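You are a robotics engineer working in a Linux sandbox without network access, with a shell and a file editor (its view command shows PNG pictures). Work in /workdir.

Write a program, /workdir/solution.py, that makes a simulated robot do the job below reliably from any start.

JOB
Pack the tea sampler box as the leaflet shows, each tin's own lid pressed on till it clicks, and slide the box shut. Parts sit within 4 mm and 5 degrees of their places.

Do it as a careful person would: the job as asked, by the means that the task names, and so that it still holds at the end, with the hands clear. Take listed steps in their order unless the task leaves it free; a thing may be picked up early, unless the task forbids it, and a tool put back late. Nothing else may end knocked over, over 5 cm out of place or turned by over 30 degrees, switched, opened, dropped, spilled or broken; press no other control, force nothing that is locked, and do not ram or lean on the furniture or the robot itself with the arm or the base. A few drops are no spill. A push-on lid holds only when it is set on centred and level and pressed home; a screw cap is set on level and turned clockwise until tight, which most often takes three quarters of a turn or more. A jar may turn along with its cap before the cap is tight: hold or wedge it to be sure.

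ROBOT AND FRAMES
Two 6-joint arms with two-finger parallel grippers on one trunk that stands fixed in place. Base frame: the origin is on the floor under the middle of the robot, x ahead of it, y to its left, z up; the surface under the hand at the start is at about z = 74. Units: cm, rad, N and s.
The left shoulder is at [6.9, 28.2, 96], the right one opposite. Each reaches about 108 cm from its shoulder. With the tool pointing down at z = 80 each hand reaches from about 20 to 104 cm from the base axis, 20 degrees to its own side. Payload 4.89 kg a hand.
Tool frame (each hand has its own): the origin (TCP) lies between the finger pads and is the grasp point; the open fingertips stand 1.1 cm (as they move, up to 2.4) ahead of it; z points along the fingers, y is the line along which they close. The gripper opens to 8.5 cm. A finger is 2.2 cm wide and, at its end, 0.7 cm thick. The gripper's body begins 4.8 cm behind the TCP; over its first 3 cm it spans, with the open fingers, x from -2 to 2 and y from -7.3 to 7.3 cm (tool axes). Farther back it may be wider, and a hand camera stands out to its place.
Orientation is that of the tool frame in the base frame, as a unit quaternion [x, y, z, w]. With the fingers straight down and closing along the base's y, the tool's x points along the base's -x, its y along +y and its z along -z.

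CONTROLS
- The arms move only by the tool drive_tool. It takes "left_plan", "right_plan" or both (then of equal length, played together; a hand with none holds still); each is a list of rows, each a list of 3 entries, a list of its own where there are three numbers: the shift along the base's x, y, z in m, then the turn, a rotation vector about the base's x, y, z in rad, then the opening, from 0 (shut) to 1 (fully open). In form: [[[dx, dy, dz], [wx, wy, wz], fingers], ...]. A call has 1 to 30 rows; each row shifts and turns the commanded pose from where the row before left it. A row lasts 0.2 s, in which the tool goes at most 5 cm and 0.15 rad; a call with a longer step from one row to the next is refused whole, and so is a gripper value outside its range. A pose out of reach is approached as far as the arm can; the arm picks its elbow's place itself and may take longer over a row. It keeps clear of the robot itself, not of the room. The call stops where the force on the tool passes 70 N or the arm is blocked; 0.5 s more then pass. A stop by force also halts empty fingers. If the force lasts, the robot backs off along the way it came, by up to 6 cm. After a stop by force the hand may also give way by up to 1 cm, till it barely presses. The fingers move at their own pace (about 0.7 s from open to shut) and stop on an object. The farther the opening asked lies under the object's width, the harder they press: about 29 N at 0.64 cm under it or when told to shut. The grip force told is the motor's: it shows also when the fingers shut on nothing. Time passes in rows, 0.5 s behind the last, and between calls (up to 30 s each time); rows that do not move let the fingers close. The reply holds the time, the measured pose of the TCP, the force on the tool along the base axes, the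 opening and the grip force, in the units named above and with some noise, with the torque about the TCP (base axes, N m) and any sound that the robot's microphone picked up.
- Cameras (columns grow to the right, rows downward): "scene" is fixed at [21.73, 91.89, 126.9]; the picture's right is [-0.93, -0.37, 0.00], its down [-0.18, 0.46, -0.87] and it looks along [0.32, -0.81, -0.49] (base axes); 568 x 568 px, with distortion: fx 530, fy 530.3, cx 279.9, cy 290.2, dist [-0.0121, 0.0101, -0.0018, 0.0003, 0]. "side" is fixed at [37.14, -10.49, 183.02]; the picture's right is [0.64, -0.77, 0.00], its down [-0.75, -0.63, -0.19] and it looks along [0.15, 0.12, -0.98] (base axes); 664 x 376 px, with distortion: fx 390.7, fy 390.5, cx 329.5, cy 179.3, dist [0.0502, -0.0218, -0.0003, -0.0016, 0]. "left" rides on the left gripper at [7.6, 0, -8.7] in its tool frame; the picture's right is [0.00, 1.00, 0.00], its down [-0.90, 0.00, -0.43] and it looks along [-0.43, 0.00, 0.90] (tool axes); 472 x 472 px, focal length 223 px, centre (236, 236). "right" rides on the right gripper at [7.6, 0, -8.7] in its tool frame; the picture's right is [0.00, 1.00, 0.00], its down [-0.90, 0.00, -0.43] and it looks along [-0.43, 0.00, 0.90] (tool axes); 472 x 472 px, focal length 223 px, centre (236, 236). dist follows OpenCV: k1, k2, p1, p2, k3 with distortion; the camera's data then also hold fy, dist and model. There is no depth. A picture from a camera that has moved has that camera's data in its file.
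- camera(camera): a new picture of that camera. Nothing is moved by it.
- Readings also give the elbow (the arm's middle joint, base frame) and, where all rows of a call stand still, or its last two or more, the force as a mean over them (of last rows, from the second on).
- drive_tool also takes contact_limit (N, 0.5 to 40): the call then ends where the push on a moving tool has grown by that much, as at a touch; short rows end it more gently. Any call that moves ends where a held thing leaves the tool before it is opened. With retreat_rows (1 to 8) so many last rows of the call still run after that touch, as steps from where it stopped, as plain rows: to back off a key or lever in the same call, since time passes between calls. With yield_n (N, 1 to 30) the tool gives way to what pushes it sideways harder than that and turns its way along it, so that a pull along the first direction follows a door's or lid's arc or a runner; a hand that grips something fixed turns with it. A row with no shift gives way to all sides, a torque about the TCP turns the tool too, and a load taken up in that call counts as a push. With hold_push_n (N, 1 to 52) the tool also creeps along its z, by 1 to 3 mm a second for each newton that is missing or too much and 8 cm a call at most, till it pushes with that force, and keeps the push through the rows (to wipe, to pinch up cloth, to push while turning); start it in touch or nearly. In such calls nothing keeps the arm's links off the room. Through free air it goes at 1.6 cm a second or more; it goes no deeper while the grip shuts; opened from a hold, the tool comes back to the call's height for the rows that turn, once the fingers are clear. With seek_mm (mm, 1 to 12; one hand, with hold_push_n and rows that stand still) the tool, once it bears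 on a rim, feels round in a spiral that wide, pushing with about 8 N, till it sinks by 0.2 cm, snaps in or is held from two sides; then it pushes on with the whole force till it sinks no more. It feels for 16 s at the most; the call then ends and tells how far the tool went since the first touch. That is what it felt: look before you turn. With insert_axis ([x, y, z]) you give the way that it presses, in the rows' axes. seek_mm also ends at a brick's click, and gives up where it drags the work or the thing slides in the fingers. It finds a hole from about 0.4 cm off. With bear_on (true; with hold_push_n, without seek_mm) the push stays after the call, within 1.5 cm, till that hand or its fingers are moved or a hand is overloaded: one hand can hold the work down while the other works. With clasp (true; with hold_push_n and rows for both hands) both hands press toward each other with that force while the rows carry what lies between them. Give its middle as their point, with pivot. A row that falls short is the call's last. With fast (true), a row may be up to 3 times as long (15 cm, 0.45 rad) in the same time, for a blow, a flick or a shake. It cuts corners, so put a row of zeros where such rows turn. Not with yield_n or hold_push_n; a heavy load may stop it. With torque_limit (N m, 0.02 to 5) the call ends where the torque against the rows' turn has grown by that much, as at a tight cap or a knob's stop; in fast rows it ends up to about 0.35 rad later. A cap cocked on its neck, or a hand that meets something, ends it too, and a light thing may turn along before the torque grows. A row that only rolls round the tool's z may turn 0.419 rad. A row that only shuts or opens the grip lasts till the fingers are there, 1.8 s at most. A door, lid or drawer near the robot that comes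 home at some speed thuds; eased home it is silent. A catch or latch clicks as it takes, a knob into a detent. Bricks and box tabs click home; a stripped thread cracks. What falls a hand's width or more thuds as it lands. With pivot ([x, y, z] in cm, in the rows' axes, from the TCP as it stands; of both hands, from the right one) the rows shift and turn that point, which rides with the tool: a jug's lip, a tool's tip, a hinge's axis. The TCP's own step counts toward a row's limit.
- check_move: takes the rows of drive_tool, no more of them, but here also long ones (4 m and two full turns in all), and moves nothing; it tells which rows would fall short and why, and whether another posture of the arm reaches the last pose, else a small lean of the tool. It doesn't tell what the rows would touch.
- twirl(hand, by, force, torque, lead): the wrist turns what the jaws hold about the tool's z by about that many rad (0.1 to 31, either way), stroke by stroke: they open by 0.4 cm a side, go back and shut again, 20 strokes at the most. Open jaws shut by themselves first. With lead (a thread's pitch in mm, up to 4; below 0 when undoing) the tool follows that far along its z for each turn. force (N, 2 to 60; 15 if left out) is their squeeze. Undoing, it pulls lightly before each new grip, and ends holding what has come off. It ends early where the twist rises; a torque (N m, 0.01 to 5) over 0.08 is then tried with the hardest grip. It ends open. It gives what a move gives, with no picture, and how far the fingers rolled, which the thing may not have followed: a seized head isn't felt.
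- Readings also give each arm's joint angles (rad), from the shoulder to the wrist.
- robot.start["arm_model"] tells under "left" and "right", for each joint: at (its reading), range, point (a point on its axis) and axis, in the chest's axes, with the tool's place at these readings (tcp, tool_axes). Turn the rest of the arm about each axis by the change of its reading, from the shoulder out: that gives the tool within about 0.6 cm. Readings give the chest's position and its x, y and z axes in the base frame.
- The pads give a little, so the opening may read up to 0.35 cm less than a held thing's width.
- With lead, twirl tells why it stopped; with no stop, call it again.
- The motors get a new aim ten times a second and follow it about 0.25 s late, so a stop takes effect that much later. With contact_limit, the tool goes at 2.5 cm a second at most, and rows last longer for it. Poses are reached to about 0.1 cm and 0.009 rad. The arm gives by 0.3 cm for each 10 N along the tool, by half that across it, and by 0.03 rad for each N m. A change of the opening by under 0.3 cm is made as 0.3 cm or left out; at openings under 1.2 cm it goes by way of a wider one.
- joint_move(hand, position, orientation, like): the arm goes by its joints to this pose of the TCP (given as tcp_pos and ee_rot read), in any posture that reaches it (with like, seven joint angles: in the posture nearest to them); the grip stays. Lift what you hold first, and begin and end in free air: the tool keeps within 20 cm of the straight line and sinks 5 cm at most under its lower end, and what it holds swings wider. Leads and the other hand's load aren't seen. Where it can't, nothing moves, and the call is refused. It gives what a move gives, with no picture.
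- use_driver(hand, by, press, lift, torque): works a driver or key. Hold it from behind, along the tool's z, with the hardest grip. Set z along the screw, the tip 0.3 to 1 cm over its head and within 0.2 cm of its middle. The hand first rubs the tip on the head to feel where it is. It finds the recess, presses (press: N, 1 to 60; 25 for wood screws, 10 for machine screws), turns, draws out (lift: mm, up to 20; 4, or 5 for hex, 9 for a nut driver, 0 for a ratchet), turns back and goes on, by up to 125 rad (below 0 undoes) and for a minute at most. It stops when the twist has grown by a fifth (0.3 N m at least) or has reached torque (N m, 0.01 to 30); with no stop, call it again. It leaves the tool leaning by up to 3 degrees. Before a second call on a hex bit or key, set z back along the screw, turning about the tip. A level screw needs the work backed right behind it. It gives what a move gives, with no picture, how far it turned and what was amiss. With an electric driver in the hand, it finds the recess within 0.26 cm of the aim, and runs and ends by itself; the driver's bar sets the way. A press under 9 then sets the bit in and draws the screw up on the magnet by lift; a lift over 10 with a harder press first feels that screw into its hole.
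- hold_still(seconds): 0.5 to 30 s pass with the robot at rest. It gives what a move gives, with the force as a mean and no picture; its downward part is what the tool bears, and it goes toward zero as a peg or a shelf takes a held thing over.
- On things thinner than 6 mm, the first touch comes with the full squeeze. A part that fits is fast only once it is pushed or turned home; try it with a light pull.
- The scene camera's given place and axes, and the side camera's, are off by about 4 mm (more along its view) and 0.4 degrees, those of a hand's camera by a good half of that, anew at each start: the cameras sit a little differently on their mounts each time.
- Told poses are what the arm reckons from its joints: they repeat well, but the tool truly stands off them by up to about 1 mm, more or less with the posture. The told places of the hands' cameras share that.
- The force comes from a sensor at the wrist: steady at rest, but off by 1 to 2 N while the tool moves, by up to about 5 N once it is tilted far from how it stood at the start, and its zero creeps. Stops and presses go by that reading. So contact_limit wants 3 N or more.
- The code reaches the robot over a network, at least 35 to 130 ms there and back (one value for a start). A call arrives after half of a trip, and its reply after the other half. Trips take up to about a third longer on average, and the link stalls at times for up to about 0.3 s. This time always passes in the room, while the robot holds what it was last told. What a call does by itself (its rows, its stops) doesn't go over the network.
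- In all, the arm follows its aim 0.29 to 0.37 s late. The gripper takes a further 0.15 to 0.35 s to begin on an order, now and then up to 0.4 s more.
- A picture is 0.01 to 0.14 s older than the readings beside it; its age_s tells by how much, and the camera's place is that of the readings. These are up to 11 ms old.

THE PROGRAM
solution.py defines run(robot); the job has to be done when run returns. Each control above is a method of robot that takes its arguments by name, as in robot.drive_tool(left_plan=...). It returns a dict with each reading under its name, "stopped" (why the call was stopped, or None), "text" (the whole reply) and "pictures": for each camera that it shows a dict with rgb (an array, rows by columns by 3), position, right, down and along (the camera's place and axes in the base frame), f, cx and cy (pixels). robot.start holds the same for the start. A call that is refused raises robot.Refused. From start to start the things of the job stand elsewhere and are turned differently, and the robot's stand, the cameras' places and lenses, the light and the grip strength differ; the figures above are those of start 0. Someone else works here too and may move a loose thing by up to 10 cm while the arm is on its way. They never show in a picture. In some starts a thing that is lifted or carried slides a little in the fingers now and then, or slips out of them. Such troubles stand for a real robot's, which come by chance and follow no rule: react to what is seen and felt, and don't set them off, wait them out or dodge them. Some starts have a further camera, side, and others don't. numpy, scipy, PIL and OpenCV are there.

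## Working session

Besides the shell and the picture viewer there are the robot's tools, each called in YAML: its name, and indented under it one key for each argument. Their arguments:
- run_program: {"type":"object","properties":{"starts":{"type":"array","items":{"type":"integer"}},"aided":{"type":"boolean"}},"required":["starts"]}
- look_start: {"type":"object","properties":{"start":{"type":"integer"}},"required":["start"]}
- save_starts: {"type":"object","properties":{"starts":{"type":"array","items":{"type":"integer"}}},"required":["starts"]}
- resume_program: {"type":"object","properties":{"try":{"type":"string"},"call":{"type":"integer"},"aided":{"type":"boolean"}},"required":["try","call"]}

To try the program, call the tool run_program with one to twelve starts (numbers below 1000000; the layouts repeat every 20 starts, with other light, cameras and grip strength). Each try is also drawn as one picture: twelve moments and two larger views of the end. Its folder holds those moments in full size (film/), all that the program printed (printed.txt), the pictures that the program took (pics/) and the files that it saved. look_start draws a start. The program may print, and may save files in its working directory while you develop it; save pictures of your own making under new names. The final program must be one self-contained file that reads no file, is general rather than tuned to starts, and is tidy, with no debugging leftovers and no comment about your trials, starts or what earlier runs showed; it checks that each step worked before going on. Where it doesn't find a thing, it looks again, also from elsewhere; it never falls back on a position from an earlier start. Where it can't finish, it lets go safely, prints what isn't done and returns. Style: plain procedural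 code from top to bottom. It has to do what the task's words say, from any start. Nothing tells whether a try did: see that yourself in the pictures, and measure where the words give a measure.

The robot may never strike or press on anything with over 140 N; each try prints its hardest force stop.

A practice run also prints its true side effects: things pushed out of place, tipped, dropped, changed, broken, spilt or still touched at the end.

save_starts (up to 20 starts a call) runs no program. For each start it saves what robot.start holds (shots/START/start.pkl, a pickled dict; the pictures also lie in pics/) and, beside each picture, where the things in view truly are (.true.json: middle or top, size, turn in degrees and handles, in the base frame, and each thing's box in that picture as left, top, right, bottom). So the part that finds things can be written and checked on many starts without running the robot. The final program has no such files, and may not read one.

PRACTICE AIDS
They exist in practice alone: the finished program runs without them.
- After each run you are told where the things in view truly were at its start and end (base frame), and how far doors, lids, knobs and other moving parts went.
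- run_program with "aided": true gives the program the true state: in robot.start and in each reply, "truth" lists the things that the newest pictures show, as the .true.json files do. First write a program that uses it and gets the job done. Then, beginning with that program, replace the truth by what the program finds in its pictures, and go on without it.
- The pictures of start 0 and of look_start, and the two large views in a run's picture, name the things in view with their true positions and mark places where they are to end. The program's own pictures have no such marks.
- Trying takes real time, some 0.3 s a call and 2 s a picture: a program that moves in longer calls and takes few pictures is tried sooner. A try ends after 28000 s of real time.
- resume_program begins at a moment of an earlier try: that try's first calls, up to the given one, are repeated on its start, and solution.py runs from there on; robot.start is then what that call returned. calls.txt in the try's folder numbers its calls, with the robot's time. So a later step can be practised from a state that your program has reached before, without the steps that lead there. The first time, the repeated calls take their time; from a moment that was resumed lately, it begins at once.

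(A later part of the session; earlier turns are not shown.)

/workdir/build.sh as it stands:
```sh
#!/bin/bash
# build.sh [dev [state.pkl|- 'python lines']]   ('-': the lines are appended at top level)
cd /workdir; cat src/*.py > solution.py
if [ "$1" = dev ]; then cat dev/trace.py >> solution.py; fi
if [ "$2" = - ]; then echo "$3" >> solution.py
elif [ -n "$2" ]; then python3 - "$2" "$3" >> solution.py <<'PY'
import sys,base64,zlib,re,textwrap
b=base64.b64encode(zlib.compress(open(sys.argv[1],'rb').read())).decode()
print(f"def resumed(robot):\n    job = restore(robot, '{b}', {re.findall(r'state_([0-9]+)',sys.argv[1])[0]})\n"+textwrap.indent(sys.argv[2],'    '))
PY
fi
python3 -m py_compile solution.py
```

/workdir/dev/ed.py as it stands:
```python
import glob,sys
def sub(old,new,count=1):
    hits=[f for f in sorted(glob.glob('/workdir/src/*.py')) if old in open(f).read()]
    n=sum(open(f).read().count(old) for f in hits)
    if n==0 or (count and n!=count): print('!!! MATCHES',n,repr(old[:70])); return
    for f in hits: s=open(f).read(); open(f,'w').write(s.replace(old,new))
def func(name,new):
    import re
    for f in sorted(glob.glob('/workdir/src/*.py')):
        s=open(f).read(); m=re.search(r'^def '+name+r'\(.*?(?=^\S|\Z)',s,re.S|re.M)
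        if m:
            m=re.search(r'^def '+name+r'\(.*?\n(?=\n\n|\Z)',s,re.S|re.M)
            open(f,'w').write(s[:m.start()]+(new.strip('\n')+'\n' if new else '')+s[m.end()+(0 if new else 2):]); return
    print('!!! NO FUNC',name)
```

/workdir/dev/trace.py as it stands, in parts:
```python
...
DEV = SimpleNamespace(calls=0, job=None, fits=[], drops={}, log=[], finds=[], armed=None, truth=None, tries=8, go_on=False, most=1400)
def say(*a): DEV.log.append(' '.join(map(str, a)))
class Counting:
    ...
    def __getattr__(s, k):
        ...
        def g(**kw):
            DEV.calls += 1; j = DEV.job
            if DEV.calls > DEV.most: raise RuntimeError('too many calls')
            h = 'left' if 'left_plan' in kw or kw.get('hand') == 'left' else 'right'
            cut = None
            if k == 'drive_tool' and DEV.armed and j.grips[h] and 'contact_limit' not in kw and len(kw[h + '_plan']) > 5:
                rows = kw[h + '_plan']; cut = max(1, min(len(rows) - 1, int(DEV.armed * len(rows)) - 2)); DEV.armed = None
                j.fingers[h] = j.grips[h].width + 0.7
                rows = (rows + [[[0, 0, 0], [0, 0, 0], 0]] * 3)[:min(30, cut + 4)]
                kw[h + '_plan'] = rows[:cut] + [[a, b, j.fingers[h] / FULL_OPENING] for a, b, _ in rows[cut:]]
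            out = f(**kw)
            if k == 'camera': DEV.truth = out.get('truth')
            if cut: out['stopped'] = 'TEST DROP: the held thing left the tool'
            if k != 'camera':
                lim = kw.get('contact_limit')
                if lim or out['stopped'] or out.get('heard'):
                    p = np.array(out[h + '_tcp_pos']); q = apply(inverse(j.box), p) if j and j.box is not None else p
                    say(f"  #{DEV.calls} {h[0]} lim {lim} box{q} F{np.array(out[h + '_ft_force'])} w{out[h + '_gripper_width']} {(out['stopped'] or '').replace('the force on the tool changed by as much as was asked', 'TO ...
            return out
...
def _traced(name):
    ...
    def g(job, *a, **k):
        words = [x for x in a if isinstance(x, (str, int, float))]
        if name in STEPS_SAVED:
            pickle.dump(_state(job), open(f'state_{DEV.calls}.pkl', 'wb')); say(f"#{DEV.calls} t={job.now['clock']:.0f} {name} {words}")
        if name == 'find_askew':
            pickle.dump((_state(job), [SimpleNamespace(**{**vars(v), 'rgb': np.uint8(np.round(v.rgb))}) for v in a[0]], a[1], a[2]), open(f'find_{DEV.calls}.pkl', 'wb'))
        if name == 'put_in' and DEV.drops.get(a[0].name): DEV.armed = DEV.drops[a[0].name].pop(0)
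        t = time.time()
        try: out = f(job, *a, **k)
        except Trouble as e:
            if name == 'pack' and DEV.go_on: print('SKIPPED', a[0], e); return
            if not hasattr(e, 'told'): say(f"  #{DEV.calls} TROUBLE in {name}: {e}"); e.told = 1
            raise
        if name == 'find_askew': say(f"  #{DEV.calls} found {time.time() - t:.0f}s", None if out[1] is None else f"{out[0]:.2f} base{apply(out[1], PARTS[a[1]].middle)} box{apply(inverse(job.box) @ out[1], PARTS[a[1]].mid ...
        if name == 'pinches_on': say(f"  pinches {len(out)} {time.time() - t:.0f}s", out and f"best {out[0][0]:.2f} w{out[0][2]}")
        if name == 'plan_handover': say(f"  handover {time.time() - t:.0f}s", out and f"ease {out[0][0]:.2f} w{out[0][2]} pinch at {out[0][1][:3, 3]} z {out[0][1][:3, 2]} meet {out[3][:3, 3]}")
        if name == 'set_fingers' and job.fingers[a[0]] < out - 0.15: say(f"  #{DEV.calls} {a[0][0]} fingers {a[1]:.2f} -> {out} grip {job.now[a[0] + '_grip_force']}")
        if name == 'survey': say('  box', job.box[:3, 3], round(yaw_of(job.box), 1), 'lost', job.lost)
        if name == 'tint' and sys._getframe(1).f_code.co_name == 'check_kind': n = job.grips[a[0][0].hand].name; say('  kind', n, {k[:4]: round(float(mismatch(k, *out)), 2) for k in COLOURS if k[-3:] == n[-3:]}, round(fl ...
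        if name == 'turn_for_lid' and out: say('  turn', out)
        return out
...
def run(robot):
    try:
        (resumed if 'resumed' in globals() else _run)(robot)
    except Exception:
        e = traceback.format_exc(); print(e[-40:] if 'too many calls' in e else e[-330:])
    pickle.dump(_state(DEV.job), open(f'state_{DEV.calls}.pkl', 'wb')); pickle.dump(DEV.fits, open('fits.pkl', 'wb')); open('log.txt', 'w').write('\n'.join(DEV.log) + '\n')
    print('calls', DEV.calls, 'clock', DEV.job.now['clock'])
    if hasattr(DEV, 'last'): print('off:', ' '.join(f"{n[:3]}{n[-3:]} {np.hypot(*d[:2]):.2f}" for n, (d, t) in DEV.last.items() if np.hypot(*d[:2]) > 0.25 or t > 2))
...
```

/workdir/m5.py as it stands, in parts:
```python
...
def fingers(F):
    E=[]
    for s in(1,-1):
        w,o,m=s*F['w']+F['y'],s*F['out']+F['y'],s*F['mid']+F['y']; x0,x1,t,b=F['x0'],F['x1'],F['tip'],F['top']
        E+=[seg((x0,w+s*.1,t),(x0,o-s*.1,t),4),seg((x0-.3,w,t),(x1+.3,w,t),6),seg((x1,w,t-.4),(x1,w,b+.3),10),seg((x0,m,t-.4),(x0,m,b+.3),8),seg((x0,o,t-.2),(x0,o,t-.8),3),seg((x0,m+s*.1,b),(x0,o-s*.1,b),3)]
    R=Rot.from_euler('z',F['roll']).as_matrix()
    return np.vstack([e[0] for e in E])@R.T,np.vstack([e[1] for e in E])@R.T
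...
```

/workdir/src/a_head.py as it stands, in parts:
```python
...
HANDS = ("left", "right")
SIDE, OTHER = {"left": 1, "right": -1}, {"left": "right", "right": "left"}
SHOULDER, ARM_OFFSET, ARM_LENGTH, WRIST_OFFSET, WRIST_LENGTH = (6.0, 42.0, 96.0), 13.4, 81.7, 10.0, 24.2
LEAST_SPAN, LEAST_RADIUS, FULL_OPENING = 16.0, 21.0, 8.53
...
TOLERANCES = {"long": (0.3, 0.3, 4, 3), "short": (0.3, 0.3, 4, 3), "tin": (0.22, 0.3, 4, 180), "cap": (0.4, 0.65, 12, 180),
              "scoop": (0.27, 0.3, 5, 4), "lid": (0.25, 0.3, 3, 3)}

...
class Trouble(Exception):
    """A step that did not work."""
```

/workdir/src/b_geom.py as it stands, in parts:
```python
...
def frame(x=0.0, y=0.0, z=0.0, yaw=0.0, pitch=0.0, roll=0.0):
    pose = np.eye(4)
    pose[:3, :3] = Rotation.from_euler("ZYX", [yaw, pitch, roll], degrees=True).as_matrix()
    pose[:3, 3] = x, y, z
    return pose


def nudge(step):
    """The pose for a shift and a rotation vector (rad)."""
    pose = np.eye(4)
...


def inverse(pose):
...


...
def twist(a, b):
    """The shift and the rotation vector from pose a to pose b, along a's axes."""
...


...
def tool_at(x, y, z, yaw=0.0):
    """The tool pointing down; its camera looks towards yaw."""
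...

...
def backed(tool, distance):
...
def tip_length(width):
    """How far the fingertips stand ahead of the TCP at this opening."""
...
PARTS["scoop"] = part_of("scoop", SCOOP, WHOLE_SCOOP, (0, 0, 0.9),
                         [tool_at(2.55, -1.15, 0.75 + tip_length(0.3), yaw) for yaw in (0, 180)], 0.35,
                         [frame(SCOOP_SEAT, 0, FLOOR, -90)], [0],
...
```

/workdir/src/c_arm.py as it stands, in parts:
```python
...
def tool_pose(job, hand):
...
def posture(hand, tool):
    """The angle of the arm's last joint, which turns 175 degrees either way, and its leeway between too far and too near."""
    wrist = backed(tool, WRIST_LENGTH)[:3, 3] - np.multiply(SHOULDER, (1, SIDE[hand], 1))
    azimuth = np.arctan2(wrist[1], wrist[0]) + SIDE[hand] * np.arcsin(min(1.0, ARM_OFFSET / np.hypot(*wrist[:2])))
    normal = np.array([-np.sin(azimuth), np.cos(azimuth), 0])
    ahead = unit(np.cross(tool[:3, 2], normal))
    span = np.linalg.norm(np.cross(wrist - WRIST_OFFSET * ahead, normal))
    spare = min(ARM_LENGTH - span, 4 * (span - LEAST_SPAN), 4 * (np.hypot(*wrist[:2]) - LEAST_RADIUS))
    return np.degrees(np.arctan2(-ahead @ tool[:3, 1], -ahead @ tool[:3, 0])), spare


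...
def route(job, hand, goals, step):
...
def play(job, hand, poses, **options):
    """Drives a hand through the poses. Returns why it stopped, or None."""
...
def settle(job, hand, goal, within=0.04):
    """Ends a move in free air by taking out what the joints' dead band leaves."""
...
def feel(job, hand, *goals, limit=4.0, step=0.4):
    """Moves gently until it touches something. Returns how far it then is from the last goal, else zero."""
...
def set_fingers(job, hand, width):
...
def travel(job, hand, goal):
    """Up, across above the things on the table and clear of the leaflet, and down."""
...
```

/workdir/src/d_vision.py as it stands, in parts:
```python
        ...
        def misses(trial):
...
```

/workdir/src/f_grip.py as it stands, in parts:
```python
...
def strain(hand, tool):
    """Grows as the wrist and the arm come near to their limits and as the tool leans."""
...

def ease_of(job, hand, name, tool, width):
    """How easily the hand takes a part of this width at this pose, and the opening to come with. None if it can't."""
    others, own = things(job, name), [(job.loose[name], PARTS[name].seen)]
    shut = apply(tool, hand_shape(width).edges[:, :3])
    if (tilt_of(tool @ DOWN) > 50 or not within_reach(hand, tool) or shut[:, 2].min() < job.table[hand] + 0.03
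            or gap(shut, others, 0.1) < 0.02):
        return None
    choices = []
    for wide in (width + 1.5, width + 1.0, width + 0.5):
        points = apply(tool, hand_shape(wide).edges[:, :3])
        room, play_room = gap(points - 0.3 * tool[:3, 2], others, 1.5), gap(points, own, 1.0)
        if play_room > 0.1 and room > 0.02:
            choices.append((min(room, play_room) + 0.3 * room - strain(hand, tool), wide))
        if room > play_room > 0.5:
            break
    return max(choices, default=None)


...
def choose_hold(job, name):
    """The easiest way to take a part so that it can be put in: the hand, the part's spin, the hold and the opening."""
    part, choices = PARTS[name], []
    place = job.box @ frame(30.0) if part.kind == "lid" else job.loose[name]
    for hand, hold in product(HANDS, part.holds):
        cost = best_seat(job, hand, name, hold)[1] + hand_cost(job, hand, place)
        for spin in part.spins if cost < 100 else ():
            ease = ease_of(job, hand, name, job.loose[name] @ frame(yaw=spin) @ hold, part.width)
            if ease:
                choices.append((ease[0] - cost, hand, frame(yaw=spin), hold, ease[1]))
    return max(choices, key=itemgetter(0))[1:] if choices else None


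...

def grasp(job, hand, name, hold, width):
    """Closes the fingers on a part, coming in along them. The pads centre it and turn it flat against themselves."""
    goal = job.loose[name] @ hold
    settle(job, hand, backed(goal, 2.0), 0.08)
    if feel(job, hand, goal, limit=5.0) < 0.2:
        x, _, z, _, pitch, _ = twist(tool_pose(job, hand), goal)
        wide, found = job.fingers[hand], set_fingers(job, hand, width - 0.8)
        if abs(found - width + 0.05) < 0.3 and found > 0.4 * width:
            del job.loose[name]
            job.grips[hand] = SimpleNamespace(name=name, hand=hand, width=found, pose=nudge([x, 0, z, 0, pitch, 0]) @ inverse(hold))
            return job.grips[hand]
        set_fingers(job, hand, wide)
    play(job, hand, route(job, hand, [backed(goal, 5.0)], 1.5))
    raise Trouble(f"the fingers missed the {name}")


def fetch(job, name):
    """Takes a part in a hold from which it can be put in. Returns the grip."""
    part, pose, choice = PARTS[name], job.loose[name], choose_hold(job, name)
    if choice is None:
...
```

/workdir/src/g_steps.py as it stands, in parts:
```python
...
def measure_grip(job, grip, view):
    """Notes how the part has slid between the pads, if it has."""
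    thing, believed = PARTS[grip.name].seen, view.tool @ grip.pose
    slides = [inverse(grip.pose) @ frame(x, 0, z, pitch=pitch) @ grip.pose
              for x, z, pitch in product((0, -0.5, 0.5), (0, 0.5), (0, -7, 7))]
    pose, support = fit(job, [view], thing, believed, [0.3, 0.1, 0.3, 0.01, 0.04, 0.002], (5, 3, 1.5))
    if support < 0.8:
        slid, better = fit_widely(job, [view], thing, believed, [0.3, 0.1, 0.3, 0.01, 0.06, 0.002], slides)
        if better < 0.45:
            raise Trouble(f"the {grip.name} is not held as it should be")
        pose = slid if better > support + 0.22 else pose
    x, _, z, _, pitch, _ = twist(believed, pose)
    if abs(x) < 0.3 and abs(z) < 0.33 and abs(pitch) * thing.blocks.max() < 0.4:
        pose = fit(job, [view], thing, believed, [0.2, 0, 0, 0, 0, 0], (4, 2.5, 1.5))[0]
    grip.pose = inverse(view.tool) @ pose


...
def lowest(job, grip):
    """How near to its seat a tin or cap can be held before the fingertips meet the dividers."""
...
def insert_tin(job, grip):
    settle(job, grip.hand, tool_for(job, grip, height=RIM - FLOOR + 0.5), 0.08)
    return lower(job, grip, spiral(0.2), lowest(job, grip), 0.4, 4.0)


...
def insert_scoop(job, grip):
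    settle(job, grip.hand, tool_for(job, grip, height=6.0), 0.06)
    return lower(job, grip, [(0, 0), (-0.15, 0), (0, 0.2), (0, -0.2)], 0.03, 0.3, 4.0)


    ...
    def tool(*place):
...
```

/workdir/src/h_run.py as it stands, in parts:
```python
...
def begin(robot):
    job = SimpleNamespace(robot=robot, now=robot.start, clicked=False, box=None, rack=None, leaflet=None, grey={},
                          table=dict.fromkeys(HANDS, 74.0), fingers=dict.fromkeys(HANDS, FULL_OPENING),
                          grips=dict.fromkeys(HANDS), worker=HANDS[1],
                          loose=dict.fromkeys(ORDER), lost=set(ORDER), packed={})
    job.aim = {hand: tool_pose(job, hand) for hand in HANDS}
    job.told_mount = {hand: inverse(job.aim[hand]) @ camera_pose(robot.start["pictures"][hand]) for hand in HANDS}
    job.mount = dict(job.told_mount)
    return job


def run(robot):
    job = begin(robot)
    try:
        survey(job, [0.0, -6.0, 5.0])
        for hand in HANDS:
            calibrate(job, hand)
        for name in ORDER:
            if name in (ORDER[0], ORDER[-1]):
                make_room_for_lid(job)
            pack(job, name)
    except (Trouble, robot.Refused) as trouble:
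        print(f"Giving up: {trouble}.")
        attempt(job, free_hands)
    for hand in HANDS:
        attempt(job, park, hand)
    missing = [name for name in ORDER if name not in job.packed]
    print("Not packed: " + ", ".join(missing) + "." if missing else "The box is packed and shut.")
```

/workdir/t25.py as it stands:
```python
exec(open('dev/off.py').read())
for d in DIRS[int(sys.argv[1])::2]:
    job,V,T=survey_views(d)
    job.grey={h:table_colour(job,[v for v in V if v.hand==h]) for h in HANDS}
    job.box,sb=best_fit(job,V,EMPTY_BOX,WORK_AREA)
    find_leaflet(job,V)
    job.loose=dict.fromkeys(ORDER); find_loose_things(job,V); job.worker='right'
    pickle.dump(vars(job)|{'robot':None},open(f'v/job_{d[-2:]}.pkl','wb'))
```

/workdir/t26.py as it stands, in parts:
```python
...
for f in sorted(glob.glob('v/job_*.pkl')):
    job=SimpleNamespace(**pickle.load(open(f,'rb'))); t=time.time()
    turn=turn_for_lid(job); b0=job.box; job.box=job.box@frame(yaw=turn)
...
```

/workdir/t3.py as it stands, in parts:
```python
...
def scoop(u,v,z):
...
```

```bash
cd /workdir; cat > /tmp/e.py <<'EOF'
exec(open('dev/ed.py').read())
sub('''    spare = min(ARM_LENGTH - span, 4 * (span - LEAST_SPAN), 4 * (np.hypot(*wrist[:2]) - LEAST_RADIUS))
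''','''    near = min(span - LEAST_SPAN, np.hypot(*wrist[:2]) - LEAST_RADIUS, np.hypot(wrist[0], wrist[1] + SIDE[hand] * 78) - 28)
    spare = min(ARM_LENGTH - span, 4 * near)
''')
sub('''np.hypot(wrist[0], wrist[1] + SIDE[hand] * 78) - 28)
    spare = min(ARM_LENGTH - span, 4 * near)
    return np.degrees(np.arctan2(-ahead @ tool[:3, 1], -ahead @ tool[:3, 0])), spare
''','''np.hypot(*other) - LEAST_RADIUS - 7)
    return np.degrees(np.arctan2(-ahead @ tool[:3, 1], -ahead @ tool[:3, 0])), min(ARM_LENGTH - span, 4 * near)
''')
sub('''    near = min(span''','''    other = wrist[:2] + (0, SIDE[hand] * (2 * SHOULDER[1] - 6))
    near = min(span''')
sub('''    if support < 0.8:
        slid''','''    if support < 0.8 and grip.name != "scoop":
        slid''')
sub('''"""Notes how the part has slid between the pads, if it has."""''','''"""Notes how the part has slid between the pads, if it has. The fingers hide most of the scoop."""''')
sub("lowest(job, grip), 0.4, 4.0)","lowest(job, grip), 0.8, 4.0)")
sub("(0, -0.2)], 0.03, 0.3, 4.0)","(0, -0.2)], 0.03, 0.8, 4.0)")
sub("tool_at(2.55, -1.15, 0.75 + tip_length(0.3), yaw)","tool_at(2.55, -1.15, 1.0 + tip_length(0.3), yaw)")
sub('''"scoop": (0.27, 0.3, 5, 4)''','''"scoop": (0.27, 0.3, 5, 3.5)''')
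sub('''    choices = []
    for wide in (width + 1.5''','''    choices, trouble = [], strain(hand, tool) + tried_before(job, hand, tool)
    for wide in (width + 1.5''')
sub("+ 0.3 * room - strain(hand, tool), wide))","+ 0.3 * room - trouble, wide))")
sub('''def ease_of(job''','''def tried_before(job, hand, tool):
    """Grows with each grasp that this hand has missed at that place, the more the more alike it was."""
    steps = [twist(missed, tool) for missed in job.misses[hand]]
    return sum(0.5 + (np.linalg.norm(step[3:]) < 0.4) for step in steps if np.linalg.norm(step[:3]) < 3.0)


def ease_of(job''')
sub('''            if ease:
                choices.append((ease[0] - cost, hand''','''            if ease and tried_before(job, hand, tool) < 2.0:
                choices.append((ease[0] - cost, hand''')
sub('''            ease = ease_of(job, hand, name, job.loose[name] @ frame(yaw=spin) @ hold, part.width)
''','''            tool = job.loose[name] @ frame(yaw=spin) @ hold
            ease = ease_of(job, hand, name, tool, part.width)
''')
func('grasp','''
def grasp(job, hand, name, hold, width):
    """Closes the fingers on a part, coming in along them. The pads centre it and turn it flat against themselves."""
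    goal = job.loose[name] @ hold
    job.misses[hand].append(goal)
    travel(job, hand, backed(goal, 6.0))
    settle(job, hand, backed(goal, 2.0), 0.08)
    feel(job, hand, goal, limit=5.0)
    x, _, z, _, pitch, _ = twist(tool_pose(job, hand), goal)
    if np.hypot(x, z) < 0.3:
        wide, found = job.fingers[hand], set_fingers(job, hand, width - 0.8)
        if abs(found - width + 0.05) < 0.3 and found > 0.4 * width:
            del job.loose[name], job.misses[hand][-1]
            job.grips[hand] = SimpleNamespace(name=name, hand=hand, width=found, pose=nudge([x, 0, z, 0, pitch, 0]) @ inverse(hold))
            return job.grips[hand]
        set_fingers(job, hand, wide)
    play(job, hand, route(job, hand, [backed(goal, 5.0)], 1.5))
    raise Trouble(f"the fingers missed the {name}")
'''.replace("    travel(job, hand, backed(goal, 6.0))\n",""))
sub("worker=HANDS[1],","worker=HANDS[1], misses={hand: [] for hand in HANDS},")
sub('''    except (Trouble, robot.Refused) as trouble:
        print(f"Giving up''','''    except Exception as trouble:
        print(f"Giving up''')
EOF
python3 /tmp/e.py
python3 - <<'EOF'
s=open('/workdir/dev/trace.py').read()
s=s.replace("        if name == 'survey':","        if name == 'set_fingers' and np.linalg.norm(job.now[a[0] + '_ft_force']) > 3: say(f\"  #{DEV.calls} {a[0][0]} opened {a[1]:.2f} -> {out} F{np.array(job.now[a[0] + '_ft_force'])}\")\n        if name == 'survey':")
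s=s.replace("        except Trouble as e:\n","        except (TypeError, ValueError, KeyError, AttributeError, IndexError, NameError) as e:\n            if not hasattr(e, 'told'): print(traceback.format_exc()[-400:]); e.told = 1\n            raise\n        except Trouble as e:\n")
s=s.replace("if DEV.calls > DEV.most: raise RuntimeError('too many calls')","if DEV.calls > DEV.most: raise KeyboardInterrupt('too many calls')").replace("    except Exception:\n        e =","    except BaseException:\n        e =")
open('/workdir/dev/trace.py','w').write(s)
EOF
sed -i "s/job.worker='right'/job.worker='right'; job.misses={h:[] for h in HANDS}/" t25.py; sed -i "s/t=time.time()/t=time.time(); job.misses={h:[] for h in HANDS}/" t26.py; python3 t26.py | grep "?\|turn [^0]"; cat t18.py; ./build.sh dev
```

```text
21 [ 73. -10.] -14 leaf [ 88. -15.] turn -60 swing 0.7 rrrrllllrlllllrrrr 2.1
27 [57.  0.] -73 leaf [70. -7.] turn -5 swing 3.0 rrrrlllllll?[30. 46.]?[30. 38.]lllrr 2.2
37 [61.  6.] -89 leaf [72.  1.] turn 0 swing 2.7 rrrrllllllllll?[30. 50.]?[30. 28.]rr 1.9
exec(open('dev/finds.py').read())
F=find_files(sys.argv[1]); k=int(sys.argv[2]); sels=eval(os.environ.get('SEL','[range(9)]'))
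for f in F[k::2]:
    job,views,name,place,t=load_find(f); row=[]
    for sel in sels:
        v,pose=find_askew(job,[views[i] for i in sel if i<len(views)],name,place); row.append(f"{v:.2f} {errs(name,pose,t) or round(tilt_of(pose))}".ljust(20))
    print(tag(f),name[:14].ljust(14),*row,flush=True)
    0 and pickle.dump(pose,open(f.replace('find_','pose_'),'wb'))
```

```bash
cd /workdir; ls; wc -l src/*.py; cat build.sh; ls runs | tail -20
```

```text
__pycache__
ba.py
build.sh
dev
geo.py
lib0.py
m1.py
m2.py
m3.py
m4.py
m5.py
m6.py
mont.py
par.sh
pics
runs
shots
solution.py
src
src_v1
start0
summ.py
t1.py
t10.py
t11.py
t12.py
t13.py
t14.py
t15.py
t16.py
t17.py
t18.py
t19.py
t2.py
t20.py
t21.py
t22.py
t23.py
t24.py
t25.py
t26.py
t27.py
t3.py
t4.py
t5.py
t6.py
t7.py
t8.py
t9.py
t_cal.py
t_cal2.py
v
   49 src/a_head.py
  289 src/b_geom.py
  237 src/c_arm.py
  160 src/d_vision.py
  382 src/e_search.py
  216 src/f_grip.py
  247 src/g_steps.py
   74 src/h_run.py
 1654 total
#!/bin/bash
# build.sh [dev [state.pkl|- 'python lines']]   ('-': the lines are appended at top level)
cd /workdir; cat src/*.py > solution.py
if [ "$1" = dev ]; then cat dev/trace.py >> solution.py; fi
if [ "$2" = - ]; then echo "$3" >> solution.py
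elif [ -n "$2" ]; then python3 - "$2" "$3" >> solution.py <<'PY'
import sys,base64,zlib,re,textwrap
b=base64.b64encode(zlib.compress(open(sys.argv[1],'rb').read())).decode()
print(f"def resumed(robot):\n    job = restore(robot, '{b}', {re.findall(r'state_([0-9]+)',sys.argv[1])[0]})\n"+textwrap.indent(sys.argv[2],'    '))
PY
fi
python3 -m py_compile solution.py
014_start45
015_start0
015_start1
015_start3
015_start4
016_start0
016_start1
016_start3
016_start4
017_start47
017_start48
017_start50
017_start61
018_start47
019_start47
019_start48
019_start50
019_start51
019_start57
019_start61
```

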